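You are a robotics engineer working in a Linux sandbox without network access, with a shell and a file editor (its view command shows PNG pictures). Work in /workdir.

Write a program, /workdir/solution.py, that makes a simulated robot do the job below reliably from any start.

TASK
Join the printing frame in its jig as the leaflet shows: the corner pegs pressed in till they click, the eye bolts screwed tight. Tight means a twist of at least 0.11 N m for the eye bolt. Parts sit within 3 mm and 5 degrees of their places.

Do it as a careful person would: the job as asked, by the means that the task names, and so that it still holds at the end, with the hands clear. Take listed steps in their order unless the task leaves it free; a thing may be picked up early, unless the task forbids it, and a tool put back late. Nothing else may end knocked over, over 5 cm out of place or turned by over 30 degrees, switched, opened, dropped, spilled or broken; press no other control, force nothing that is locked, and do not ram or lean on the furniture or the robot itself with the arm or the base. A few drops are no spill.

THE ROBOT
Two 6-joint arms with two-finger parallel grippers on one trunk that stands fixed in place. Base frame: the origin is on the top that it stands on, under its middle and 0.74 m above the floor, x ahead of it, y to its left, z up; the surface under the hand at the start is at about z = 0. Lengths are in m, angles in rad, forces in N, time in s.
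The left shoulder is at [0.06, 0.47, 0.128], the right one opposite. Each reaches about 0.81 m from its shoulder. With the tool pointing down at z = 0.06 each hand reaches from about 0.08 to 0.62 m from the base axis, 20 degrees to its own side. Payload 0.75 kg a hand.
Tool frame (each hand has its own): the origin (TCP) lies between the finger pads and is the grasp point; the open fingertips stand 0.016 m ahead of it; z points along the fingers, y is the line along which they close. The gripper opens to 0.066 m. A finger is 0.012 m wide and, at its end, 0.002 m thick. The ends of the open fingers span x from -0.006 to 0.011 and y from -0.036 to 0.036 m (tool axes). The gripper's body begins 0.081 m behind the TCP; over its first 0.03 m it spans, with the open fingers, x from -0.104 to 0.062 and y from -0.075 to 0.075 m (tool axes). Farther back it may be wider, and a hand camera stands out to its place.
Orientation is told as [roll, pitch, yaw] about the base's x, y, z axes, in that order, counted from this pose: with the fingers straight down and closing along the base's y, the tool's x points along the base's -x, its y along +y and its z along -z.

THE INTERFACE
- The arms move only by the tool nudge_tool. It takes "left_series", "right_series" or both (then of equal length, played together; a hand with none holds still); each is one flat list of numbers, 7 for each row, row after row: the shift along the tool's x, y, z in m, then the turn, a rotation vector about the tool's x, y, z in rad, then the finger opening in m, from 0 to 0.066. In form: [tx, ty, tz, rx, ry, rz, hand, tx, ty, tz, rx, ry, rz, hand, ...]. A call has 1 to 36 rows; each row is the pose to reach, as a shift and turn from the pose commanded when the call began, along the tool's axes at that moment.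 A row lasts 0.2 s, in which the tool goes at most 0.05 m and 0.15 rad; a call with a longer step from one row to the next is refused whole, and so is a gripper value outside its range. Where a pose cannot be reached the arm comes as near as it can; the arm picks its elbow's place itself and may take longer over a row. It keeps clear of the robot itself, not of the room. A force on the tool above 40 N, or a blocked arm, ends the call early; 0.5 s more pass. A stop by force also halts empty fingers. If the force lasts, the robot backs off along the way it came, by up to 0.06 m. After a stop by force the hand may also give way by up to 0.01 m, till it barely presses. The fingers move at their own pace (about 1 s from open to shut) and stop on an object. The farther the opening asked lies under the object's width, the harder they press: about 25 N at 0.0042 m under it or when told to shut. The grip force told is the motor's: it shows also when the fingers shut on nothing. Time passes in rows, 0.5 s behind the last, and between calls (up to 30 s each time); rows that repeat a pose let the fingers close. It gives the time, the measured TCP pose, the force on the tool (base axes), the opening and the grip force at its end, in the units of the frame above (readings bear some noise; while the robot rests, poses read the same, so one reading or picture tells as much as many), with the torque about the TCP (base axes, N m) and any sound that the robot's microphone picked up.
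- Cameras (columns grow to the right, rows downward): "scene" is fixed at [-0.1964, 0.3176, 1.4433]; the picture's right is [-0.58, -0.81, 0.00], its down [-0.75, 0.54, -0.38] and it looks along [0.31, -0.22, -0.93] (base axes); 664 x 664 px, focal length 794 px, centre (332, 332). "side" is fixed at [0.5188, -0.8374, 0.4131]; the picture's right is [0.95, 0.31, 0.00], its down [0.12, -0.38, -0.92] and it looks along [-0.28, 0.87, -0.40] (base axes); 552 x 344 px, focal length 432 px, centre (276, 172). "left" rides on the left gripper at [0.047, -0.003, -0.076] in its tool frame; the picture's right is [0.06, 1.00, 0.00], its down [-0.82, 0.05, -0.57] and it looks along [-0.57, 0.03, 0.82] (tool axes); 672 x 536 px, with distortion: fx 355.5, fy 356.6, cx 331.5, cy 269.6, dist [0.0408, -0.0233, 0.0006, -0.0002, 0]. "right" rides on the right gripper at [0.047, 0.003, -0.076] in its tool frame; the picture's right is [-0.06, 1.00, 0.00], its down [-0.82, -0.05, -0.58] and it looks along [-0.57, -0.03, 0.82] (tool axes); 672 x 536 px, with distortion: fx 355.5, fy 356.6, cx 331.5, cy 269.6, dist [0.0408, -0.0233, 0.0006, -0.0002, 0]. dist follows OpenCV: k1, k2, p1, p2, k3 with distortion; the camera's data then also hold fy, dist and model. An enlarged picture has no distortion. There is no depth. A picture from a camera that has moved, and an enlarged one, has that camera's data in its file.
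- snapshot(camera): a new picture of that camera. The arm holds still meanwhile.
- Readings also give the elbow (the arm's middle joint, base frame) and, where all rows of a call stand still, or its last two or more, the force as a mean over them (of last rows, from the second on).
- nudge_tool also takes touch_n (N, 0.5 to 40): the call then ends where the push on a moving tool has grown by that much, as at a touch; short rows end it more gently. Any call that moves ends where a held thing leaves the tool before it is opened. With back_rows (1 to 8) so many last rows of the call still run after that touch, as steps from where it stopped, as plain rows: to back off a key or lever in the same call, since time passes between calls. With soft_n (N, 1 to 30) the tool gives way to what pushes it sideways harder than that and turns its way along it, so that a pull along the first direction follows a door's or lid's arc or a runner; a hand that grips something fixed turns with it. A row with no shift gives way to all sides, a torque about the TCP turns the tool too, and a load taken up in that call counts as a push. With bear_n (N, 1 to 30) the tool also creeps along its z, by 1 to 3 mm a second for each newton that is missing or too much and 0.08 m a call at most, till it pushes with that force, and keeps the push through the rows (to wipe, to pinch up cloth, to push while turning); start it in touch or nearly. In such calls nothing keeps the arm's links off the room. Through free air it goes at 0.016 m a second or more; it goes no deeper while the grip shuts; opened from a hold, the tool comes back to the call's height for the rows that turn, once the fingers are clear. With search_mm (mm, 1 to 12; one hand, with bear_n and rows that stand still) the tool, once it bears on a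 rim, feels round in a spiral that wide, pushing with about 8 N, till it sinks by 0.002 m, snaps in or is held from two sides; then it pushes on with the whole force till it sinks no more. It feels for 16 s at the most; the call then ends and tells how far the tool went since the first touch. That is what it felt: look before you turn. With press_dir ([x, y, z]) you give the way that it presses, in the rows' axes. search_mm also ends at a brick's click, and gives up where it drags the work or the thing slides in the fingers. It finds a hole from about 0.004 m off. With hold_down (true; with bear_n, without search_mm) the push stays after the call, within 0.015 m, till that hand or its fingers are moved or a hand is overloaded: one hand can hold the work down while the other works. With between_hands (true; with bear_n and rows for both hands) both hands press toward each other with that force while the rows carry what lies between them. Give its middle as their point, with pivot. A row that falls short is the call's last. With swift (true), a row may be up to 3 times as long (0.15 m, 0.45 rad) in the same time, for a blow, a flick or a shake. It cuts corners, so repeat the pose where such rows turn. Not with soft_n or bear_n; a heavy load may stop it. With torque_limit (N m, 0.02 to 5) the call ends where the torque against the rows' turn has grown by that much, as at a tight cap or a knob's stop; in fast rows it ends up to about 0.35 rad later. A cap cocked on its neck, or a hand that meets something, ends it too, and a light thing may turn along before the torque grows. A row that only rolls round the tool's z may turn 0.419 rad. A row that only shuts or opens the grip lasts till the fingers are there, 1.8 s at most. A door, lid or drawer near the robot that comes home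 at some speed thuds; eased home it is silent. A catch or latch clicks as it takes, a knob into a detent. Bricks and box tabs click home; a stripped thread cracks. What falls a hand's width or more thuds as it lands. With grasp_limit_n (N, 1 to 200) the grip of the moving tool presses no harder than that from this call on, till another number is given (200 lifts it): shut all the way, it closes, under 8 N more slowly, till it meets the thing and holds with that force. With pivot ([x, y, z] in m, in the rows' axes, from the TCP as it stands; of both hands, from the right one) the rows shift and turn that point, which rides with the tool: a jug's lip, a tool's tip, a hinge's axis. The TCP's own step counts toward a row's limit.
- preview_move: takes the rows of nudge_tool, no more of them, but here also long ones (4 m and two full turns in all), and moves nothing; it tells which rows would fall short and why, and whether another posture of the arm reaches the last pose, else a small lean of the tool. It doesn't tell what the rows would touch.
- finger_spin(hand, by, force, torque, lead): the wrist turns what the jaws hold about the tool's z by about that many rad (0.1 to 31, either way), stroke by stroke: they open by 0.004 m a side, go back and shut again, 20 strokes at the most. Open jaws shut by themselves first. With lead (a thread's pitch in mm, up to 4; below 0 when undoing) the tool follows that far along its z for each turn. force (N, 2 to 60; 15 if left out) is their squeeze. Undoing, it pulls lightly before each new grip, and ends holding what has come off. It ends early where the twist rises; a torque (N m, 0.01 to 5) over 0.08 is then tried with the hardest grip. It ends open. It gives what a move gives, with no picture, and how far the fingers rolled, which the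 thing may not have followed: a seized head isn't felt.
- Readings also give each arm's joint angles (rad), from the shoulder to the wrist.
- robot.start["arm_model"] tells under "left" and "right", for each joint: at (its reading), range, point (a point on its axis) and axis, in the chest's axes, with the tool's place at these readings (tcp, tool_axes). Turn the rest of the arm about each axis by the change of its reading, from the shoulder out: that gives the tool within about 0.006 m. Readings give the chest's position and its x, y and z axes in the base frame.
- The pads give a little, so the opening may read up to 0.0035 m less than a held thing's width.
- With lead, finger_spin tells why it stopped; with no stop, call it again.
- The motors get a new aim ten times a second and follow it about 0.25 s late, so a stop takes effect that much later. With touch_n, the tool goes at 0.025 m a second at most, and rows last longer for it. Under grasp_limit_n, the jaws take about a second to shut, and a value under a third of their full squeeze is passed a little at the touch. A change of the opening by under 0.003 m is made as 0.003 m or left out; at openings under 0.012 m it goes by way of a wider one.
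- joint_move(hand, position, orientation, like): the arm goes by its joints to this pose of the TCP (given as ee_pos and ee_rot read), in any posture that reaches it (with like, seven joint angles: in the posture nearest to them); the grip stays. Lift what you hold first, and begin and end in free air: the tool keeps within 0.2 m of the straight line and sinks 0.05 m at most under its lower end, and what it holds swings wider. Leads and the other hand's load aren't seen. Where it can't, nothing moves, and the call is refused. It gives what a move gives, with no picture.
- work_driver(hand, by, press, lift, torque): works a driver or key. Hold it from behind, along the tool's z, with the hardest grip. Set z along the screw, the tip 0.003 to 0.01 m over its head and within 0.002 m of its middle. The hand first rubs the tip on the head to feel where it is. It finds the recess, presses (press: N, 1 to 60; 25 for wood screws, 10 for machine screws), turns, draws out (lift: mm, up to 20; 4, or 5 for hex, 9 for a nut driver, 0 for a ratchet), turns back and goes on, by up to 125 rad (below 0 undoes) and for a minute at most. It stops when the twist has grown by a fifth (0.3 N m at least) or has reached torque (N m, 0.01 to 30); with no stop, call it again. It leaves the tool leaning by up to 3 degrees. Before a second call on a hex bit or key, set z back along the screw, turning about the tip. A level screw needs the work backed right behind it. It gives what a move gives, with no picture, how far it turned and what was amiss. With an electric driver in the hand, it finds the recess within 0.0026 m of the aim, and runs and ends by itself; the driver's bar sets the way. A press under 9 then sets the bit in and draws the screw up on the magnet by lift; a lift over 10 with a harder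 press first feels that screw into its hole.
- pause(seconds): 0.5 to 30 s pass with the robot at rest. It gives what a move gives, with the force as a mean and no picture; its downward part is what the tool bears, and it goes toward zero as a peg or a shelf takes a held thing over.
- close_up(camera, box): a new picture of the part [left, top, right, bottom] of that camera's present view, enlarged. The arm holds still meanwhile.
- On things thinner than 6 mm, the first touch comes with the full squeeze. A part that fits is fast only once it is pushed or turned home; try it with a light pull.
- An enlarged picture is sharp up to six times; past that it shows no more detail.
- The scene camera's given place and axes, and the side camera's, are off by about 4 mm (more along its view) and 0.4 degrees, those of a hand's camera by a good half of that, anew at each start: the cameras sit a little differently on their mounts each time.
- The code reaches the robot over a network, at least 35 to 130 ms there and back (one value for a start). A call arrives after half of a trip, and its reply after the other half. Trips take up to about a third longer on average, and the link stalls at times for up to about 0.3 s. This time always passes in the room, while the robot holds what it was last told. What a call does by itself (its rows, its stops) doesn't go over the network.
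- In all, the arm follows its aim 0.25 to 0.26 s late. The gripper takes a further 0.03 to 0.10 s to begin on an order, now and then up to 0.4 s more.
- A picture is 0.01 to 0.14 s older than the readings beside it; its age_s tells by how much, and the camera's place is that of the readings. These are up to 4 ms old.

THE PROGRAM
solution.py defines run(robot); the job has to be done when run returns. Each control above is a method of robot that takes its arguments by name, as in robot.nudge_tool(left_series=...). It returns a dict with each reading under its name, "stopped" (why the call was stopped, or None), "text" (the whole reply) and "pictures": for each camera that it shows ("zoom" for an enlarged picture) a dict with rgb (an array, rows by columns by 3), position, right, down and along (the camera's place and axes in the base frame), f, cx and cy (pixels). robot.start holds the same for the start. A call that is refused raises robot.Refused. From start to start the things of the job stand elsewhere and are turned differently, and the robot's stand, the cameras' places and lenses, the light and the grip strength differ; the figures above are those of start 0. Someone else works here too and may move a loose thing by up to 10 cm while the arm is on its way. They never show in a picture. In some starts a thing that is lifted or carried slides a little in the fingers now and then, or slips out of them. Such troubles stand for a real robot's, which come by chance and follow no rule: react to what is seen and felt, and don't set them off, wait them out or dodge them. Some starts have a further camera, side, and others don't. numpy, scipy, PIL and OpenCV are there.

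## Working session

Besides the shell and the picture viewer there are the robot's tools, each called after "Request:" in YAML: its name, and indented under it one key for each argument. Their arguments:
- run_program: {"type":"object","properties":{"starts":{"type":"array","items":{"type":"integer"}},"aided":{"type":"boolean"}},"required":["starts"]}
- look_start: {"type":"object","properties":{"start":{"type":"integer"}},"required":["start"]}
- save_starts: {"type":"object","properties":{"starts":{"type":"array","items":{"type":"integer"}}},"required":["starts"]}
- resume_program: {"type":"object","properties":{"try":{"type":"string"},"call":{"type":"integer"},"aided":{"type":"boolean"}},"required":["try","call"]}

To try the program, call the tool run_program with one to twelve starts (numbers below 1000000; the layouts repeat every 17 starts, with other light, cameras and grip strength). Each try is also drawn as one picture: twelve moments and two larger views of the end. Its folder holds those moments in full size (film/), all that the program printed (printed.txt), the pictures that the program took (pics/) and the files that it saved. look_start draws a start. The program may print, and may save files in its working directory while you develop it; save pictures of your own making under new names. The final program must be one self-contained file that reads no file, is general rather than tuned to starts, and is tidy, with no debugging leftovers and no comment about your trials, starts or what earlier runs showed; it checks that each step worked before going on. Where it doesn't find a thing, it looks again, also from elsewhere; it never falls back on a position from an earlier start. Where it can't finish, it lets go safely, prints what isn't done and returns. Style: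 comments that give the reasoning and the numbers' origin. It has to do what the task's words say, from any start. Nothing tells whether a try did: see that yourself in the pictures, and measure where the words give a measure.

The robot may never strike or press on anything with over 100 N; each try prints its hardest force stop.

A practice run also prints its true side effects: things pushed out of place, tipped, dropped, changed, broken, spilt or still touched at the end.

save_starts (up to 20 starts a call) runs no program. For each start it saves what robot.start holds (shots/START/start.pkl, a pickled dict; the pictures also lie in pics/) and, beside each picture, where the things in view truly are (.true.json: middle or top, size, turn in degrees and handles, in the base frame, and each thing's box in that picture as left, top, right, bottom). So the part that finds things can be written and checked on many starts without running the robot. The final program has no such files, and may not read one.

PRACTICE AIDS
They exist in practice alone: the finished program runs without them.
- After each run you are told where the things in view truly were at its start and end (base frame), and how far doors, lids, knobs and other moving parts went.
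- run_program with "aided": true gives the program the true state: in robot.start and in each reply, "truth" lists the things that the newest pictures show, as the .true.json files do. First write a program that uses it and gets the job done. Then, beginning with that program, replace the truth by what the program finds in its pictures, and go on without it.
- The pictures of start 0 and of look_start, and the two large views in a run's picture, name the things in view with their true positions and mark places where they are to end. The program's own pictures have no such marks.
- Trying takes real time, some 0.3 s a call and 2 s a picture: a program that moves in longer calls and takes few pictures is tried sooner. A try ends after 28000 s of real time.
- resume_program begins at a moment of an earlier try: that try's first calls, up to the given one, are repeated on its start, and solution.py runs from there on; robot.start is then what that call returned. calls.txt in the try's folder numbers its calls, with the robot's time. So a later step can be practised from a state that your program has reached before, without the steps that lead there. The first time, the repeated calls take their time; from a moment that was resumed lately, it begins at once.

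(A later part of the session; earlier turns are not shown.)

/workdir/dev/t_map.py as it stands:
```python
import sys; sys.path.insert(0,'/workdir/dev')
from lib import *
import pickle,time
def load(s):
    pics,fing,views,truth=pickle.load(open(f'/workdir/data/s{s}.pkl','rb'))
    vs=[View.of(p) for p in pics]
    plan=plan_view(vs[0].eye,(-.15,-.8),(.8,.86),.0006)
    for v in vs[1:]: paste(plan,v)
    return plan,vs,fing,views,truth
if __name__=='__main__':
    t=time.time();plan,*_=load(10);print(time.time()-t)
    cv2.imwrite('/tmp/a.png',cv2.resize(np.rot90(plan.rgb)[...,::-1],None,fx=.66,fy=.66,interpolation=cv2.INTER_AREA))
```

```bash
cd /workdir/dev; cat parts/l_job.py; cat x_job.py spy.py build.py ed.py lg ll
```

```text
# ---------------------------------------------------------------- the job

def standing(point):
    return [flat(*point, yaw) for yaw in rad(range(0, 360, 15))]


class Job(Handler):
    def prepare(self):
        plan = self.survey()
        self.room.chart(plan)
        self.whole.T[:3, 3] = plan.eye
        doubtful = self.room.spot(plan)
        self.room.finish_chart(doubtful)
        self.room.adopt(doubtful)
        for arm in self.arms:
            self.calibrate(arm)

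    def loose(self, kind, point):
        things = [thing for thing in self.room.of_kind(kind) if not thing.mounted]
        if not things:
            raise Setback(f"a {kind} is missing")
        return min(things, key=lambda thing: norm(thing.middle - point))

    def clear_jig(self):
        for thing in self.room.of_kind(*SMALL):
            if not thing.mounted and self.room.ground.board_distance(thing.middle) < 0:
                planner = Planner(self.room, self.arms, thing)
                goals = standing(carry(self.room.jig.T, (-0.05, 0.075, BOARD + BAR - EyeBolt.SHANK)))
                self.lay_down(self.take(thing, lambda: planner.by_stopover(goals, self.arms)))

    def lay_bar(self, kind, T):
        thing = self.loose(kind, T[:3, 3])
        hold = self.fetch(thing, [T, T @ flat(0, 0, 0, np.pi)], self.arms)
        self.bring(hold)
        self.seat_bar(hold.arm, hold.goal)
        self.let_go(hold.arm, hold.release)
        thing.T = hold.goal
        self.examine(hold.arm, thing)
        thing.mounted = True

    def set_peg(self, hole):
        thing = self.loose("peg", hole)
        hold = self.fetch(thing, standing(hole - 0.01 * Z), self.arms)
        self.bring(hold)
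        self.insert(hold.arm, hold.goal, 0.01)
        self.let_go(hold.arm, hold.release)
        thing.T, thing.mounted = hold.goal, True
        self.press(thing, hole)

    def press(self, thing, hole):
        planner = Planner(self.room, self.arms, thing)
        top = hole + 0.012 * Z
        poses = [(arm, upright(top, yaw, tilt)) for arm in self.arms for yaw in rad(range(0, 360, 30))
                 for tilt in (0, 0.15, 0.3)]
        arm, H = min(poses, key=lambda entry: planner.strain(*entry))
        self.use(arm)
        arm.opening = 0
        arm.travel(above(H))
        arm.look()
        arm.settle(above(H, 0.018), 0.001)
        arm.lower(H)
        for force in (12, 18, 23, 27, 30, 33, 36, 38, 40, 42):
            arm.push(H, force)
            if "snap" in arm.reply["text"] or arm.read("force")[2] > 37:
                break
        arm.push(H, force)
        arm.step(above(H, 0.012), free=False)
        arm.step(above(H))
        thing.T = shift(hole - 0.022 * Z)
        arm.look()

    def swing_path(self, arm, tip, outward, lean):
        """Poses of the hand that bring the held bolt's tip to a wall, leaning by that much, and
        keep it there while the bolt comes upright."""
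        excess = swing_angle(arm.in_hand) - SWUNG
        end = flat(*tip, heading(outward * excess) + np.pi / 2)
        path = [shift(-(outward + Z) * 0.003 * left) @ end @ pose(turn(X * left * np.clip(excess, -lean, lean)))
                @ inv(swung(arm.in_hand, SWUNG + left * excess))
                for left in np.linspace(1, 0, 3 + int(abs(excess) / 0.25))]
        return [shift(outward * 0.008) @ path[0]] + path

    def stand_up(self, arm):
        ways = []
        bars = [thing for thing in self.room.things if thing.mounted and thing.kind not in SMALL]
        for bar, side, along, lean in itertools.product(bars, (1, -1), (0, 0.025, -0.025), (0.7, 0.85, 1.0)):
            tip = carry(bar.T, (along, side * (WIDTH / 2 + 0.0027), BAR - 0.008))
            path = self.swing_path(arm, tip, side * bar.T[:3, 1], lean)
            poses = [above(path[0]), *path, above(path[-1])]
            ease = min(map(arm.ease, poses))
            if ease > 0:
                joints = np.array([arm.true.solve(H) for H in poses])
                room = self.room.clearance(np.vstack([arm.balls(q) for q in joints]))
                if room > 0.005 and np.abs(np.diff(joints, axis=0)).max() < 0.5:
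                    ways.append((min(ease, 0.4) - 0.3 * lean - norm(tip - arm.hand[:3, 3]) / 2, path, side * bar.T[:3, 1]))
        if not ways:
            raise Setback("there is no room to stand a bolt up")
        _, path, outward = max(ways, key=lambda way: way[0])
        arm.travel(above(path[0]))
        arm.look()
        for H in [above(path[0], 0.015), *path]:
            arm.step(H, free=False)
        trim = arm.trim.copy()
        arm.settle(path[-1], 0.0007)
        arm.trim = trim
        arm.in_hand = swung(arm.in_hand)
        arm.step(shift(outward * 0.004) @ path[-1], free=False)
        arm.rise(0.03)

    def set_bolt(self, hole):
        import spy
        thing = self.loose("bolt", hole)
        hold = self.fetch(thing, standing(hole - 0.008 * Z), self.arms)
        arm = hold.arm
        self.check_hold(arm)
        self.stand_up(arm)
        self.bring(hold._replace(grasp=inv(arm.in_hand)))
        self.insert(arm, hold.goal, 0.008)
        self.let_go(arm, hold.release)
        thing.mounted = True
        self.examine(arm, thing)
        spy.log('   truth', spy.STATE['truthof']('bolt', thing.middle), thing.T[:3, 3] * 1e3, thing.T[:3, 2] * 1e3, spy.STATE['truthof']('dark bar', self.room.of_kind('dark bar')[0].middle))
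        spy.checkpoint(self, 'screw', thing, hole)
        self.screw(thing, hole)

    def screw(self, thing, hole):
        import spy
        arm = max(self.arms, key=lambda arm: arm.ease(upright(hole + 0.04 * Z, 0)))
        self.use(arm)

        def at(roll, z):
            H = upright(hole + Z * z, 0)
            return H @ pose(turn(Z * (roll - arm.true.solve(H @ OFF_AXIS)[5]))) @ OFF_AXIS

        def say(tag):
            spy.log('  ', tag, 'roll %.3f aim %.3f' % (arm.q[5], arm.aim[5]), ((arm.hand @ inv(OFF_AXIS))[:3, 3] - hole) * 1e3, 'F', arm.read('force'), 'M', arm.read('wrist_torque') * 100, 'w %.1f' % (arm.width * 1e3), 't', arm.reply['clock'])

        def roll(to, pace, **options):
            n = 2 + int(abs(to - arm.aim[5]) / pace)
            arm.send(np.linspace(arm.aim, np.r_[arm.aim[:5], to], n)[1:], **options)

        r = wrap(arm.true.solve(upright(hole, heading(thing.T[:3, 0])))[5] + np.pi / 2, np.pi) - np.pi / 2
        r = np.clip(r, -2.9, -0.24)
        z = EyeBolt.HEAD - 0.007 - 0.002
        arm.opening = 0.04
        arm.travel(at(r, z + 0.025))
        arm.look()
        arm.step(at(r, z + 0.01))
        for stroke in range(20):
            arm.settle(at(r, z), 0.001)
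            arm.grip(0)
            say('grip')
            for k in (1, 2, 3):
                arm.push(at(arm.q[5], 0), 2)
                roll(r + k * np.pi / 3, 0.1, torque_limit=0.1)
                say('turn')
                if arm.reply["stopped"]:
                    break
            z = arm.hand[2, 3] - hole[2]
            if arm.reply["stopped"]:
                r2 = arm.q[5]
                for k in range(1, 25):
                    arm.step(at(min(2.99, r2 + 0.02 * k), z), free=False)
                    say('tight')
                    if abs(arm.read('wrist_torque')[2]) > 0.3:
                        break
                if abs(arm.read('wrist_torque')[2]) > 0.15:
                    break
            arm.grip(0.04)
            arm.step(at(r, z), free=False)
            if stroke % 2 == 0:
                self.robot.snapshot(camera=arm.side)
                spy.log('   truth', spy.STATE['truthof']('bolt', hole))
        arm.grip(0.04)
        arm.rise(0.025)
        arm.look()
        spy.log('   truth', spy.STATE['truthof']('bolt', hole))

    def work(self):
        J = self.room.jig.T
        self.clear_jig()
        self.lay_bar("dark bar", J @ flat(0, 0.0753, BOARD, 0))
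        self.lay_bar("pale bar", J @ flat(0, -0.0753, BOARD, 0))
        for x in (-0.1053, 0.1053):
            self.lay_bar("short bar", J @ flat(x, 0, BOARD, np.pi / 2))
        for bar in self.room.of_kind("short bar"):
            for hole in bar.shape.holes:
                self.set_peg(carry(bar.T, hole[:3]))

    def bolts(self):
        dark = self.room.of_kind("dark bar")[0]
        for hole in dark.shape.holes[2:]:
            self.set_bolt(carry(dark.T, hole[:3]))


def run(robot):
    import sys,traceback,glob;sys.path.insert(0,'/workdir/dev');import spy
    st=spy.install(globals(),robot)
    try:
        if robot.start['clock']>1:
            f=min(glob.glob('/workdir/runs/*/ck_*.pkl'),key=lambda f:abs(float(f.split('ck_')[1][:-4])-spy.key(robot.start)));print(f,spy.key(robot.start))
            job=spy.load(globals(),robot,f)
            job,todo=job if isinstance(job,tuple) else (job,['bolts'])
            getattr(job,todo[0])(*todo[1:])
        else:
            job=Job(robot);job.prepare();job.work();spy.checkpoint(job,'bolts');job.bolts()
    except Exception as e:
        spy.log(traceback.format_exc());print('END',repr(e),st['calls'])
"""dev logging: spy.install(globals(), robot)"""
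import sys,time,pickle,os,traceback
import numpy as np,cv2
np.set_printoptions(suppress=True,precision=1,linewidth=200)
F=None;N=[0];STATE={}
def log(*a):
    print(*a,file=F,flush=True)
def install(G,robot,keep=True):
    global F
    F=open('log.txt','w');os.makedirs('v',exist_ok=True)
    globals().update({k:v for k,v in G.items() if not k.startswith('__') and k not in('run','log')})
    calls=[0];state=STATE;state['G']=G
    for name in('nudge_tool','joint_move','snapshot','close_up','pause','finger_spin'):
        def w(f=getattr(robot,name),name=name):
            def g(**k):
                r=f(**k);calls[0]+=1
                if r.get('truth'): state['truth']=r['truth']
                t=[l for l in r['text'].split('\n') if not l.startswith(('left_','right_','clock','chest','left joints allow','right joints allow'))]
                t=' '.join(t)
                if name not in('snapshot','close_up') and (r['stopped'] or len(k)>1 and name!='joint_move' or any(x in t.lower() for x in('heard','sound','click','thud','crack','slid','slip'))): log('    TEXT#%d'%calls[0],t[:400])
                return r
            return g
        try: setattr(robot,name,w())
        except Exception as e: log('nowrap',e)
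    def wrap_(cls,name,after=None,before=None):
        if not hasattr(cls,name): return
        f=getattr(cls,name)
        def g(*a,**k):
            c=before(*a,**k) if before else None
            r=f(*a,**k)
            if after: after(r,c,*a,**k)
            return r
        setattr(cls,name,g)
    wrap_(Arm,'step',lambda r,c,s,T,free=True,push=0:log('      #%d %s'%(calls[0],'push%.0f'%push if push else 'step'),s.side[0],'z%.1f'%(T[2,3]*1e3),gap(T,s.hand)*1e3,'F',s.read('force'),'w%.1f'%(s.width*1e3),'' if free else '*'))
    wrap_(Arm,'learn',before=lambda s,c,n:log('    innov',s.side,gap(s.hand@s.mount,c)*1e3))
    wrap_(Arm,'grip',lambda r,c,s,o,**k:log('    #%d grip %.1f -> %.1f'%(calls[0],o*1e3,r*1e3),s.read('gripper_force'),'moved',gap(c,s.hand)*1e3),lambda s,*a,**k:s.hand)
    wrap_(Arm,'lower',lambda r,c,s,*a,**k:log('    lower left %.1f'%(r*1e3)))
    wrap_(Arm,'travel',before=lambda s,T,*a,**k:log('    #%d travel'%calls[0],s.side,T[:3,3]*1e3,'tilt %.2f'%tilt_of(T)))
    wrap_(Lookout,'views',lambda r,c,*a,**k:state.update(views=r))
    def shot(tag,shape,T,T0,arm):
        vs=state['views'];N[0]+=1;im=np.vstack([overlay(v,shape,T,300,1.25) for v in vs])
        cv2.putText(im,'%d %s'%(N[0],tag),(3,14),0,.45,(255,255,0));cv2.imwrite('v/%03d.jpg'%N[0],im[...,::-1])
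        if keep: pickle.dump(dict(tag=tag,views=[(cv2.imencode('.png',v.rgb)[1],cv2.imencode('.png',v.hidden)[1],v.focal,v.centre,v.T) for v in vs],T=T,T0=T0,H=arm.hand,w=arm.width),open('v/%03d.pkl'%N[0],'wb'))
        return N[0]
    for c in(Shape,Peg,EyeBolt): wrap_(c,'fit',lambda r,c,*a,**k:state.update(merit=r[1:],n=state.get('n',0)+1))
    wrap_(EyeBolt,'fit_held',lambda r,c,*a,**k:state.update(merit=r[1:],n=state.get('n',0)+1))
    def examine(s,arm,t,*a,f=Handler.examine,**k):
        T0=t.T;state['n']=0
        try: return f(s,arm,t,*a,**k)
        finally: log('  examine',t.kind,gap(T0@shift(t.shape.middle),t.T@shift(t.shape.middle))*1e3,'merit %.2f %.2f'%state['merit'],'n',state['n'],'v',shot('ex '+t.kind,t.shape,t.T,T0,arm))
    Handler.examine=examine
    def pre(s,arm,*a): state['n']=0;return arm.in_hand
    wrap_(Handler,'check_hold',lambda r,g,s,arm,*a:log('  in hand',gap(np.eye(4),arm.in_hand@inv(g))*1e3,'merit %.2f %.2f'%state['merit'],'n',state['n'],'v',shot('in '+arm.held.kind,arm.held.shape,arm.hand@arm.in_hand,arm.hand@g,arm)),pre)
    JF=open('joints.txt','w')
    wrap_(Arm,'step',lambda r,c,s,T,free=True,push=0:print(int(s.side=='left'),int(free),*['%.5f'%x for x in np.r_[c,s.true.solve(T),s.aim,s.q,s.chain.joints(s.read('joint angles')),s.trim.ravel(),s.read('force'),s.read('wrist_torque')]],file=JF,flush=True),lambda s,*a,**k:np.r_[s.q,s.aim])
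    def truth(kind,p):
        n={'pale bar':'pale long bar','dark bar':'dark long bar','peg':'corner peg','bolt':'eye bolt'}.get(kind,kind)
        c=[t for t in state.get('truth',[]) if t['name']==n]
        if c: t=min(c,key=lambda t:norm(np.array(t['centre'])-p));return np.array(t['centre'])*1e3,(np.array(t['centre'])-p)*1e3,t.get('yaw'),t.get('tilt')
    wrap_(Handler,'take',lambda h,c,s,t,*a:log(' took',h.arm.side,h.width,'tilts %.2f %.2f'%(tilt_of(t.T@h.grasp),tilt_of(h.goal@h.grasp)),'to',h.goal[:3,3]*1e3),lambda s,t,*a:log(' #%d TAKE'%calls[0],t.kind,t.middle*1e3,'cpu %.0f'%time.process_time()))
    for n in('seat','seat_bar','let_go','lay_down','lay_bar','set_peg','press','recount','recover','set_bolt','screw','stand_up'):
        wrap_(Job,n,before=lambda *a,n=n,**k:log(' #%d %s'%(calls[0],n.upper())))
    state['calls']=calls;state['truthof']=truth
    return state
def overlay(view,shape,T,size=400,pad=1.15,gamma=.7):
    m=carry(T,shape.middle);c=view.project(m);r=shape.radius*pad*view.scale(m)
    if r>330 and shape.radius>.05: r=336;c=np.array([336,268.])
    k=size/2/r
    M=np.array([[k,0,size/2-k*c[0]],[0,k,size/2-k*c[1]]])
    im=cv2.warpAffine(view.rgb,M,(size,size),flags=cv2.INTER_CUBIC);im=(255*(im/255.)**gamma).astype('u1')
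    hid=cv2.warpAffine(view.hidden,M,(size,size),flags=0)>0;im[hid,2]=np.minimum(im[hid,2].astype(int)+40,255)
    if 0: s=shape.skins[FINE];e=s[abs((unit(s[:,3:])*unit(carry(inv(T),view.eye)-s[:,:3])).sum(1))<.13][::3]
    else: e=shape.edges(carry(inv(T),view.eye))
    for u in np.clip((view.project(carry(T,e[:,:3]))-c)*k+size/2,-99,999): cv2.circle(im,(int(u[0]*16),int(u[1]*16)),14,(255,0,0),-1,cv2.LINE_AA,4)
    return im

def save(G,job,robot,name):
    class P(pickle.Pickler):
        def persistent_id(s,o):
            if o is robot: return ('robot',0)
            if isinstance(o,type) and G.get(o.__name__) is o and o.__module__==G['Job'].__module__: return ('cls',o.__name__)
            if isinstance(o,G['Shape']): return ('shape',[k for k,v in G['SHAPES'].items() if v is o][0])
    P(open(name,'wb')).dump(job);log('CHECKPOINT',name,STATE['calls'])
def load(G,robot,name):
    class U(pickle.Unpickler):
        def persistent_load(s,p): return robot if p[0]=='robot' else G[p[1]] if p[0]=='cls' else G['SHAPES'][p[1]]
    return U(open(name,'rb')).load()
def key(r): return r['left_ee_pos'][1]+r['right_ee_pos'][1]+r['clock']/100
def checkpoint(job,*todo):
    r=job.robot.pause(seconds=.5);save(STATE['G'],(job,todo),job.robot,'ck_%.4f.pkl'%key(r));print('ck',todo[:1],STATE['calls'])
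import glob,sys
src=''.join(open(f).read() for f in sorted(glob.glob('/workdir/dev/parts/*.py')))
src=src.rstrip('\n')+'\n'
open('/workdir/dev/lib.py','w').write(src)
if len(sys.argv)>1:
    extra=open(sys.argv[1]).read() if sys.argv[1]!='final' else ''
    open('/workdir/solution.py','w').write(src+extra)
import glob,re
def rep(old,new,count=1):
    hits=[f for f in glob.glob('/workdir/dev/parts/*.py') if old in open(f).read()]
    assert len(hits)==1,(hits,old[:80])
    s=open(hits[0]).read();assert count==0 or s.count(old)==count,(s.count(old),old[:80])
    open(hits[0],'w').write(s.replace(old,new))
def redef(name,new,cls=None):
    """replace a def/class (top level, or a method of cls) by new text"""
    for f in glob.glob('/workdir/dev/parts/*.py'):
        s=open(f).read();start=0
        if cls:
            m=re.search(r'^class %s\b'%cls,s,re.M)
            if not m: continue
            start=m.start()
        ind='    ' if cls else ''
        m=re.compile(r'^(%s@\w+\n)?%s(def|class) %s\b'%(ind,ind,name),re.M).search(s,start)
        if not m: continue
        e=re.compile(r'\n+(?=^ {0,%d}[^ \n])|\n*\Z'%len(ind),re.M).search(s,m.end())
        new=new.strip('\n')
        open(f,'w').write(s[:m.start()]+new+s[e.start():] if new else s[:m.start()]+s[e.end():]);return
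    raise KeyError(name)
#!/bin/bash
grep -v -e ' step ' -e innov -e ' travel ' /workdir/runs/*$1/log.txt | sed 's/  */ /g' | cut -c1-${2:-200}
#!/bin/bash
# ll PATTERN [n] : log of the newest run from PATTERN on
sed -n "/$1/,\$p" $(ls -d /workdir/runs/*${3:-} | tail -1)/log.txt | grep -v -e innov -e 'TEXT#[0-9]* *$' -e '#[0-9]* push' -e ' step ' | sed 's/  */ /g' | cut -c1-200 | head -${2:-100}
```

View /workdir/start0/pics/000_scene.png

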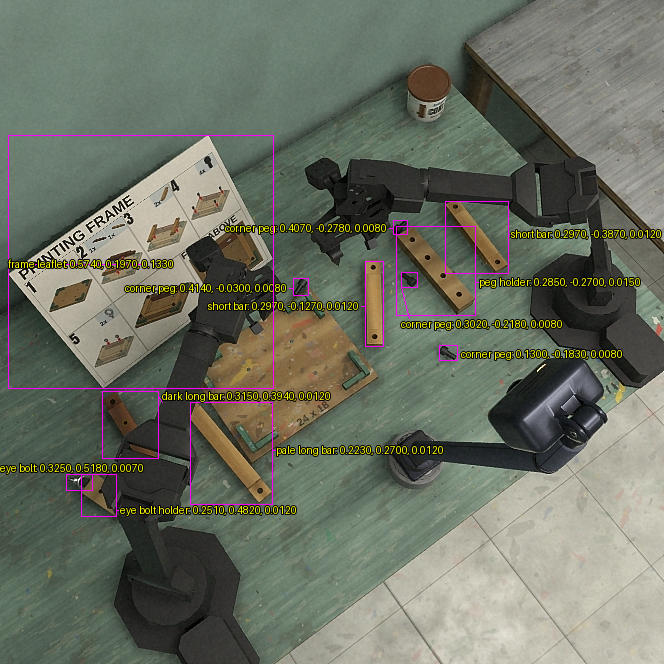

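```bash
cd /workdir; ls runs | tail -30; ls dev/../data | head -80; df -h /workdir | tail -1; cat dev/t_plan.py dev/t_find.py dev/t_cache.py dev/tools.py
```

```text
011_start10
011_start8
012_start10
012_start8
013_start10
014_start10
015_start10
016_start10
016_start8
017_start10
019_start7
019_start9
020_start7
020_start9
021_start9
022_start11
022_start7
022_start8
022_start9
023_start16
023_start8
023_start9
024_start9
025_start9
026_start9
027_start9
028_start9
029_start9
030_start9
031_start9
bolts.pkl
close.pkl
crops.pkl
fing.pkl
found.pkl
loc0.pkl
loc1.pkl
loc10.pkl
loc11.pkl
loc12.pkl
loc13.pkl
loc14.pkl
loc2.pkl
loc3.pkl
loc4.pkl
loc5.pkl
loc6.pkl
loc7.pkl
loc8.pkl
loc9.pkl
plancrops.pkl
s0.pkl
s1.pkl
s10.pkl
s11.pkl
s12.pkl
s13.pkl
s14.pkl
s2.pkl
s3.pkl
s4.pkl
s5.pkl
s6.pkl
s7.pkl
s8.pkl
s9.pkl
things0.pkl
things1.pkl
things10.pkl
things11.pkl
things12.pkl
things13.pkl
things14.pkl
things2.pkl
things3.pkl
things4.pkl
things5.pkl
things6.pkl
things7.pkl
things8.pkl
things9.pkl
/dev/vda        252G  3.5G   78G   5% /
from tools import *
import os
np.set_printoptions(suppress=True,precision=2,linewidth=170)
class R: pass
def setup(s):
    r=R();r.start=pickle.load(open(f'/workdir/shots/{s}/start.pkl','rb'))
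    arms=[Arm(r,x) for x in('left','right')]
    plan,tr=plan_of(s);room=room0();room.chart(plan)
    f=f'/workdir/data/things{s}.pkl'
    if not os.path.exists(f):
        d=room.spot(plan);pickle.dump([(t.kind,t.T,t.merit) for t in room.things+d],open(f,'wb'))
    room.things=[];found=[Thing(*x) for x in pickle.load(open(f,'rb'))]
    for u in tr:
        c=[t for t in found if t.kind==u.kind and norm(t.middle-u.middle)<.025 and t not in room.things]
        if not c: print(s,'missing',u.kind,u.middle)
        room.things.append(min(c,key=lambda t:norm(t.middle-u.middle)) if c else u)
    for t in found:
        if t not in room.things or t.merit<1: print(s,'false' if t not in room.things else 'weak',t.kind,t.middle,'%.2f'%t.merit)
    room.finish_chart([])
    for a in arms:a.room=room
    return room,arms
def uprights(T,hole,depth): return [T@flat(*hole[:2],hole[2]-depth,y) for y in rad(range(0,360,15))]
for s in map(int,sys.argv[1:]):
    room,arms=setup(s);J=room.jig.T;o=[];t00=time.time()
    def mv(t,goals,A=arms,only=False):
        w=t.kind[:2]+':'
        for i in range(3):
            P=Planner(room,arms,t);h=None if only else P.direct(goals,A);fin=h is not None
            h=h or P.by_stopover(goals,A)
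            if h is None: w+='FAIL(%s|%s)'%tuple(''.join(x.arm.side[0] for x in l) for l in(P.takes(t.T,P.holds(t.T,arms)),P.leaves(goals,P.holds(t.shape.at_rest(),A))));t.T=goals[0];break
            a=h.arm
            try:
                for T,held in((t.T,None),(h.goal,t)):
                    a.held=held;a.in_hand=inv(h.grasp);a.opening=h.opening
                    if held: room.things.remove(t)
                    a.follow=lambda p:None;a.step=lambda T:None;a.travel(above(T@h.grasp));a.q=a.true.solve(above(T@h.grasp))
            except Setback:
                w+='NOWAY%d'%bool(a.held);g=a.true.solve(above(T@h.grasp));print(a.q,g)
                for l,p in((.06,0),(.2,.15)):
                    path=a.sweep(g,l,p);print('  ',round(a.chain.margin(path),2),np.array([room.clearance(a.sweep_balls([q])[0])*1e3 for q in path[::2]]).astype(int))
            if t not in room.things: room.things.append(t)
            a.held=None
            w+='%s%d %.1f/%.1f'%(h.arm.side[0],h.width*1000,tilt_of(t.T@h.grasp),tilt_of(h.goal@h.grasp));t.T=h.goal
            if not fin: w+='@%.2f,%.2f>'%tuple(t.middle[:2])
            if fin or only: break
        o.append(w)
    bh,ph=room.of_kind('bolt holder')[0],room.of_kind('peg holder')[0]
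    stands=[[g for k in h.shape.holes for g in uprights(h.T,k,.009)] for h in(bh,ph)]
    for t in room.of_kind('bolt'):
        if room.ground.board_distance(t.middle)<.02: mv(t,stands[0],arms[:1],True)
    sh=room.of_kind('short bar')
    for t,g in((room.of_kind('dark bar')[0],flat(0,.075,BOARD,0)),(room.of_kind('pale bar')[0],flat(0,-.075,BOARD,0)),(sh[0],flat(-.105,0,BOARD,np.pi/2)),(sh[1],flat(.105,0,BOARD,np.pi/2))): mv(t,[J@g,J@g@flat(0,0,0,np.pi)])
    for t,(b,k) in zip(room.of_kind('peg'),itertools.product(sh,(0,1))): mv(t,uprights(b.T,b.shape.holes[k],.016))
    for t,x in zip(room.of_kind('bolt'),(-.05,.05)):
        H=upright(carry(J,(x,.075,.06)),0);k=int(arms[0].ease(H)<.1);mv(t,stands[k],arms[k:k+1]);t.T=J@shift((x,.075,.025));o.append('%.2f'%arms[k].ease(above(H)))
    print(s,J[:2,3],*o,'%.0fs'%(time.time()-t00),flush=True)
from tools import *
ims=[]
for s in map(int,sys.argv[2:]):
    plan,vs,fing,views,truth=load(s);t0=time.time()
    for y in (.47,-.47): plan.hide([np.vstack([circle(8)*.112+(.06,y,z) for z in(0,.02)]),np.vstack([circle(8)*.07+(.06,y,0),circle(8)*.06+(.04,y,.2),circle(8)*.06+(-.05,y*.89,.43)]),np.vstack([circle(8)*.06+(-.05,y*.89,.43),circle(8)*.12+(-.32,y*.62,.43),circle(8)*.12+(-.32,y*.62,.2)])])
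    plan.hide([box_corners((-.5,-1,0),(-.06,1,0)),box_corners((-.05,-.05,0),(.05,.05,.1))])
    tones=Tones(plan);jig=find_jig(tones);lf=find_leaflet(tones)
    floor=Ground(plan,jig).height
    a,b=lf;back=np.cross(unit(b-a),Z)
    plan.hide([np.array([a,b,a+back*.193+Z*.265,b+back*.193+Z*.265])]);tones=Tones(plan);t1=time.time();wood=find_wood(tones,floor);t2=time.time();plan.hide(jig.bodies()[1:]+[b for t in wood for b in t.bodies()],1)
    small=find_small(tones,floor,dict(peg=4,bolt=2),wood+[jig]);t3=time.time()
    tr=[Thing(*truthT(t)) for t in truth if truthT(t)[0]]
    near=lambda t,off=0:min([u for u in tr if u.kind==t.kind],key=lambda u:norm(u.middle+off-t.middle))
    off=np.median([t.middle-near(t).middle for t in wood],0)
    o=[(t.kind,t.middle.round(2)) for t in wood if norm(near(t,off).middle+off-t.middle)>.01]
    for t in small:
        u=near(t,off);d=norm((t.middle-u.middle-off)[:2]);o.append(t.kind[0]+'%.2f'%t.merit+('' if d<.004 else '?' if d<.02 else 'X'))
        if d>.004 and t.merit>.6 or d<.02 and t.merit<1: ims.append(cv2.putText(overlay(plan,t.shape,t.T,200,1.4),f'{s} {o[-1]}',(2,14),0,.5,(255,255,0)))
    for u in tr:
        if u.kind in SMALL and all(norm((t.middle-u.middle-off)[:2])>.02 for t in small if t.kind==u.kind): o.append('MISS'+u.kind);ims.append(cv2.putText(overlay(plan,u.shape,shift(off)@u.T,200,1.4),f'{s} miss',(2,14),0,.5,(255,255,0)))
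    print(s,len(wood),*o,len(small_spots(tones)),'%.1f %.1f %.1f'%(t1-t0,t2-t1,t3-t2),flush=True)
if ims: sheet(ims[:32],8,f'/tmp/f{sys.argv[1]}.png')
from tools import *
found=pickle.load(open('/workdir/data/found.pkl','rb'));out=[]
for s in range(15):
    plan,vs,fing,views,truth=load(s)
    tr=[Thing(*truthT(t)) for t in truth if truthT(t)[0]];wood=[Thing(*t) for t in found[s][2] if t[0] not in SMALL]
    near=lambda t:min([u for u in tr if u.kind==t.kind],key=lambda u:norm(u.middle-t.middle))
    off=np.median([t.middle-near(t).middle for t in wood],0)
    plan.hide(Thing('jig',found[s][0]).bodies()[1:]+[b for t in wood for b in t.bodies()],1)
    for u in tr:
        if u.kind in SMALL:
            v=plan;x,y=np.maximum(v.project(u.middle+off).astype(int)-100,0);c=View(v.rgb[y:y+200,x:x+200].copy(),v.focal,v.centre-(x,y),v.T);c.hidden=v.hidden[y:y+200,x:x+200].copy();out.append((s,u.kind,shift(off)@u.T,c))
pickle.dump(out,open('/workdir/data/plancrops.pkl','wb'))
from t_map import *
def truthT(t):
    n=t['name'];y=rad(t['yaw']);c=np.array(t['centre'])
    kind={'pale long bar':'pale bar','dark long bar':'dark bar','short bar':'short bar','corner peg':'peg','eye bolt':'bolt','peg holder':'peg holder','eye bolt holder':'bolt holder'}.get(n)
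    if kind is None: return None,None
    if kind in('peg','bolt'):
        R=turn(Z*y)@turn(X*rad(t['tilt']));return kind,pose(R,c)@shift(-SHAPES[kind].middle)
    return kind,flat(c[0],c[1],c[2]-t['size'][2]/2,y+(0 if 'long' in n else np.pi/2))
def overlay(view,shape,T,size=400,pad=1.15,centre=None,radius=None,gamma=.7):
    m=carry(T,shape.middle if centre is None else centre);c=view.project(m);r=(radius or shape.radius)*pad*view.scale(m);k=size/2/r
    M=np.array([[k,0,size/2-k*c[0]],[0,k,size/2-k*c[1]]])
    im=cv2.warpAffine(view.rgb,M,(size,size),flags=cv2.INTER_CUBIC);im=(255*(im/255.)**gamma).astype('u1')
    hid=cv2.warpAffine(view.hidden,M,(size,size),flags=0)>0;im[hid,2]=np.minimum(im[hid,2].astype(int)+40,255)
    if isinstance(shape,EyeBolt): shape.skin=shape.skins[FINE];e=shape.skin[abs((unit(shape.skin[:,3:])*unit(carry(inv(T),view.eye)-shape.skin[:,:3])).sum(1))<.13][::3]
    else: e=shape.edges(carry(inv(T),view.eye))
    for u in (view.project(carry(T,e[:,:3]))-c)*k+size/2: cv2.circle(im,(int(u[0]*16),int(u[1]*16)),14,(255,0,0),-1,cv2.LINE_AA,4)
    return im
def sheet(ims,cols,out='/tmp/a.png'):
    ims=list(ims)
    while len(ims)%cols: ims.append(ims[0]*0)
    cv2.imwrite(out,np.vstack([np.hstack(ims[i:i+cols]) for i in range(0,len(ims),cols)])[...,::-1])
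def plan_of(s):
    plan,vs,fing,views,truth=load(s)
    for y in (.47,-.47): plan.hide([np.vstack([circle(8)*.07+(.06,y,0),circle(8)*.06+(.04,y,.2),circle(8)*.06+(-.05,y*.89,.43)]),np.vstack([circle(8)*.06+(-.05,y*.89,.43),circle(8)*.12+(-.32,y*.62,.43),circle(8)*.12+(-.32,y*.62,.2)])])
    plan.hide([box_corners((-.5,-1,0),(-.06,1,0))])
    return plan,[Thing(*truthT(t)) for t in truth if truthT(t)[0]]
def room0(): return Room([np.array([.06,y,.128]) for y in(.47,-.47)])
```

```bash
cd /workdir/dev; grep -n -A14 'PRESS' /workdir/runs/023_start9/log.txt | grep -v innov | sed 's/  */ /g' | cut -c1-150 | head -24; grep -n -e push -e snap /workdir/runs/023_start9/log.txt | sed 's/  */ /g' | cut -c1-150 | head -40; tail -25 /workdir/runs/023_start16/log.txt | sed 's/  */ /g' | cut -c1-170
```

```text
284: #269 PRESS
285- #271 travel left [352. 61.3 93. ] tilt 0.00
286- #273 step l z93.0 [ 0.8 0.3 1. 0.3 -5. -3.8] F [-2.6 2.8 -0.7] w0.1 
288- #275 step l z66.0 [-0.1 -0.6 0.2 -0.4 0.2 0.3] F [-0.3 -0.3 1.2] w0.1 
289- #276 step l z63.6 [-0.4 -0.4 1.6 -0.5 0.3 0.1] F [-0.3 0. 0.4] w0.1 *
290- #277 step l z61.0 [-0.1 -0.2 -0. 0.5 -0.8 1.7] F [-0.1 0.4 1.3] w0.1 *
291- #278 step l z58.4 [-0.4 -0.2 -0.4 0.4 -0.7 1.3] F [0.5 0.1 1.2] w0.1 *
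292- #279 step l z55.8 [ 0.1 -0.2 1.6 -1.6 -2.6 1.1] F [0.5 0.5 3.2] w0.1 *
293- #280 step l z53.2 [ 0.8 -1. 3.7 -5.6 -6.6 0.7] F [-0.5 -0.6 9.8] w0.1 *
294- lower left 8.8
295- #281 push12 l z56.8 [ 0.7 1.9 -2.1 1.4 -1.2 -1.2] F [ 1.4 -0.7 15.6] w0.1 *
296- #282 push18 l z54.8 [ 0.5 2.4 -2.7 3.3 0.6 2.6] F [ 3.6 -4.3 20. ] w0.1 *
297- TEXT#283 heard: snap
298- #283 push23 l z52.1 [ 0.4 2.2 -3. 3.2 0.7 2.3] F [ 2.9 -4. 26.7] w0.1 *
--
339: #319 PRESS
340- #321 travel left [202. 60.6 93. ] tilt 0.00
341- #323 step l z93.0 [ 0.1 -0.3 0.7 -4.3 -2.7 -0.4] F [-0.4 3.3 -0.6] w0.1 
343- #325 step l z66.0 [-0.5 0.7 0.4 1.2 2.2 0.5] F [-0.3 -0.1 1.2] w0.1 
344- #326 step l z63.8 [ 0. -0. -0.1 -0.9 0.3 0.1] F [ 0.2 -0.9 0.8] w0.1 *
345- #327 step l z61.2 [-0. -0.6 1.8 -4.9 -1.7 -0.1] F [-0.3 -0.4 4.3] w0.1 *
346- #328 step l z58.5 [ 0.3 -1.3 2.8 -5.9 -1.6 -0.3] F [-0.2 -0.6 4.4] w0.1 *
347- lower left 13.3
348- #329 push12 l z61.3 [-0.1 2.2 -5.7 13. 3.7 0.6] F [ 2.1 -3.6 11.7] w0.1 *
295: #281 push12 l z56.8 [ 0.7 1.9 -2.1 1.4 -1.2 -1.2] F [ 1.4 -0.7 15.6] w0.1 *
296: #282 push18 l z54.8 [ 0.5 2.4 -2.7 3.3 0.6 2.6] F [ 3.6 -4.3 20. ] w0.1 *
297: TEXT#283 heard: snap
298: #283 push23 l z52.1 [ 0.4 2.2 -3. 3.2 0.7 2.3] F [ 2.9 -4. 26.7] w0.1 *
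299: #284 push23 l z49.1 [ 0.4 1.3 0.1 1.2 -1.4 2.2] F [ 2.4 -2.9 28.5] w0.1 *
348: #329 push12 l z61.3 [-0.1 2.2 -5.7 13. 3.7 0.6] F [ 2.1 -3.6 11.7] w0.1 *
349: TEXT#330 heard: snap
350: #330 push18 l z55.6 [-0.2 1.9 -5.6 7.9 1.8 1.8] F [ 2.3 -4.7 17.3] w0.1 *
351: #331 push18 l z50.1 [-0.2 0.5 -1.5 2.8 0.8 1.5] F [ 1.3 -3.3 25.3] w0.1 *
398: #372 push12 r z59.6 [ 0.1 -2.2 -4.3 -5.9 4.5 -3.7] F [ 2.5 1.5 12.1] w0.1 *
399: #373 push18 r z55.2 [ 0. -1.8 -4. -0.5 -0.1 -0.1] F [ 2.9 3. 17.8] w0.1 *
400: TEXT#374 heard: snap
401: #374 push23 r z51.2 [-0.3 -1.2 -2.8 -0.5 -0.1 -2.3] F [ 3.5 3.7 27.6] w0.1 *
402: #375 push23 r z48.4 [-0.3 -1. 0. -0.5 -0.1 -2.3] F [ 2.3 2.2 29. ] w0.1 *
454: #419 push12 r z60.6 [ 0.5 -2.2 -3.7 -10. -0.2 0.9] F [ 1.9 2.8 11.3] w0.1 *
455: #420 push18 r z56.9 [ 0.6 -1.7 -3.2 -7.9 -1. -2.3] F [ 3.1 3.1 16.8] w0.1 *
456: TEXT#421 heard: snap
457: #421 push23 r z53.7 [ 0.6 -1.8 -4.6 -8.4 2.9 -4.5] F [ 1.5 4.2 21.9] w0.1 *
458: #422 push23 r z49.1 [ 0.9 -0.3 -0.8 -1.1 -0.5 -3.7] F [ 1. 1.7 32.6] w0.1 *
575: #529 push3 r z50.8 [ -2.3 -3.1 -3.9 -14.2 7.1 0.1] F [-1.5 -2.1 -0.5] w28.0 *
576: push roll -2.727 aim -2.728 [-2.3 -3.1 11. ] F [-1.5 -2.1 -0.5] M [ 5. -1. 0.] w 28.0
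579: #531 push4 r z47.1 [-2.1 -1.2 -4.3 -8.1 6.2 1. ] F [0.4 0. 0.4] w28.0 *
580: push roll -1.404 aim -1.403 [-2.1 -1.2 6.8] F [0.4 0. 0.4] M [-9. 2. 4.] w 28.0
583: #533 push4 r z38.9 [ -2.7 -1.2 -1.5 -11.3 4.1 5.8] F [-1.6 -0.2 10.6] w28.0 *
584: push roll -0.001 aim -0.002 [-2.7 -1.2 1.3] F [-1.6 -0.2 10.6] M [ 2. 9. -2.] w 28.0
587: #535 push4 r z36.7 [-4.9 2.7 0. -3.9 7.2 4.8] F [-2.4 0.3 12. ] w28.0 *
588: push roll 1.388 aim 1.383 [-4.9 2.7 0.7] F [-2.4 0.3 12. ] M [ 3. 6. -3.] w 28.0
591: #537 push4 r z36.9 [ 0.9 1.6 0.3 1.8 -1.9 -0.3] F [ 2.9 4.5 11.3] w28.0 *
592: push roll 2.743 aim 2.741 [0.9 1.6 1.2] F [ 2.9 4.5 11.3] M [ 11. -17. 3.] w 28.0
595: #540 push-5 r z37.1 [ 0.6 2.3 5.9 7. -8.2 1.9] F [ 1.4 1.9 -1.9] w28.0 *
604: #547 push1 r z37.2 [-0.1 -0.5 -0.8 -2.1 2.3 1.9] F [1. 1.8 5. ] w0.1 *
605: push roll -0.398 aim -0.394 [-0.1 -0.5 0.4] F [1. 1.8 5. ] M [-3. 0. 4.] w 0.1
613: #553 push1 r z36.3 [-1.2 -0.1 0. 0.1 2.7 2.2] F [-2.5 -3. 1.4] w0.1 *
614: push roll -0.399 aim -0.396 [-1.3 -0.1 0.3] F [-2.5 -3. 1.4] M [ 1. -3. 6.] w 0.1
634: #565 push1 r z37.1 [-2.8 1.4 -0.5 -4.2 -2. 12.8] F [-1. -1.2 -0.6] w0.1 *
635: push roll -0.415 aim -0.420 [-2.8 1.4 0.6] F [-1. -1.2 -0.6] M [ 1. -1. -2.] w 0.1
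649: #578 push1 r z36.2 [-0.2 0.6 0. 1.2 -0.5 1. ] F [-2.3 -1. 5.7] w0.1 *
650: push roll -0.391 aim -0.388 [-0.2 0.7 0.2] F [-2.3 -1. 5.7] M [1. 4. 1.] w 0.1
669: #590 push1 r z36.4 [-2.1 2.6 -0.1 1. -4.9 10.5] F [1. 0.9 2. ] w0.1 *
670: push roll -0.397 aim -0.398 [-2.2 2.6 0.3] F [1. 0.9 2. ] M [-6. 6. -2.] w 0.1
 job=Job(robot);job.prepare();job.work()
 ~~~~~~~~^^
 File "solution.py", line 1963, in work
 self.lay_bar("short bar", J @ flat(x, 0, BOARD, np.pi / 2))
 ~~~~~~~~~~~~^^^^^^^^^^^^^^^^^^^^^^^^^^^^^^^^^^^^^^^^^^^^^^^
 File "/workdir/dev/spy.py", line 30, in g
 r=f(*a,**k)
 File "solution.py", line 1804, in lay_bar
 hold = self.fetch(thing, [T, T @ flat(0, 0, 0, np.pi)], self.arms)
 File "solution.py", line 1765, in fetch
 hold = self.take(thing, lambda: planner.direct(goals, arms) or planner.by_stopover(goals, arms))
 File "/workdir/dev/spy.py", line 30, in g
 r=f(*a,**k)
 File "solution.py", line 1643, in take
 arm.travel(above(thing.T @ hold.grasp))
 ~~~~~~~~~~^^^^^^^^^^^^^^^^^^^^^^^^^^^^^
 File "/workdir/dev/spy.py", line 30, in g
 r=f(*a,**k)
 File "solution.py", line 1353, in travel
 self.follow(self.route(goal))
 ~~~~~~~~~~^^^^^^
 File "solution.py", line 1347, in route
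 raise Setback(f"the {self.side} arm finds no clear way")
<run_path>.Setback: the left arm finds no clear way
```

```bash
cd /workdir/dev; grep -e 'tight' -e 'TEXT' /workdir/runs/031_start9/log.txt | grep -v 'TEXT#[0-9]* *$' | sed 's/  */ /g' | cut -c1-220 | tail -12; grep -h 'TEXT' /workdir/runs/02[0-3]_start*/log.txt | grep -v 'TEXT#[0-9]* *$' | sed 's/  */ /g; s/TEXT#[0-9]*//; s/[0-9.]\+/N/g' | sort | uniq -c | sort -rn | cut -c1-330 | head -20
```

```text
     23   stops so far: N, the hardest at N N
     16   stops so far: N, the hardest at N N stopped (right hand): the force on the tool passed its limit at N N (the readings are from after the stop); the commanded pose is now the measured one
     10   stops so far: N stopped (right hand): the arm was blocked; the commanded pose is now the measured one
     10   heard: snap
      7   stops so far: N, the hardest at N N stopped (left hand): the arm was blocked; the commanded pose is now the measured one
      5   the right tool went since the first touch: [N, -N, -N] stopped in row N (right hand): it sank and bears again, or is held from two sides; the commanded pose is now the measured one
      5   stops so far: N
      4   the right tool went since the first touch: [-N, N, -N] stopped in row N (right hand): it sank and bears again, or is held from two sides; the commanded pose is now the measured one
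      4   stops so far: N, the hardest at N N stopped (right hand): the arm was blocked (hand on something outside); the commanded pose is now the measured one
      4   stops so far: N stopped in row N (right hand): the arm was blocked; the commanded pose is now the measured one
      2   the right tool went since the first touch: [-N, -N, -N] stopped in row N (right hand): it sank and bears again, or is held from two sides; the commanded pose is now the measured one
      2   stops so far: N, the hardest at N N stopped in row N (right hand): the torque grew by the amount asked; the commanded pose is now the measured one
      2   stops so far: N, the hardest at N N stopped in row N (right hand): the force on the tool passed its limit at N N (the readings are from after the stop); the commanded pose is now the measured one
      2   stops so far: N, the hardest at N N stopped in row N (left hand): the torque grew by the amount asked; the commanded pose is now the measured one
      2   left joints allow a turn about the tool's z of: [N, -N] heard: snap
      1   the right tool went since the first touch: [N, N, -N] stopped in row N (right hand): it sank and bears again, or is held from two sides; the commanded pose is now the measured one
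      1   stops so far: N, the hardest at N N stopped in row N (right hand): the arm was blocked (hand on something outside); the commanded pose is now the measured one
      1   stops so far: N, the hardest at N N stopped in row N (left hand): the arm was blocked; the commanded pose is now the measured one
      1   stops so far: N, the hardest at N N stopped in row N (left hand): the arm was blocked (hand on something outside); the commanded pose is now the measured one
      1   stops so far: N, the hardest at N N stopped (right hand): the arm was blocked; the commanded pose is now the measured one
```

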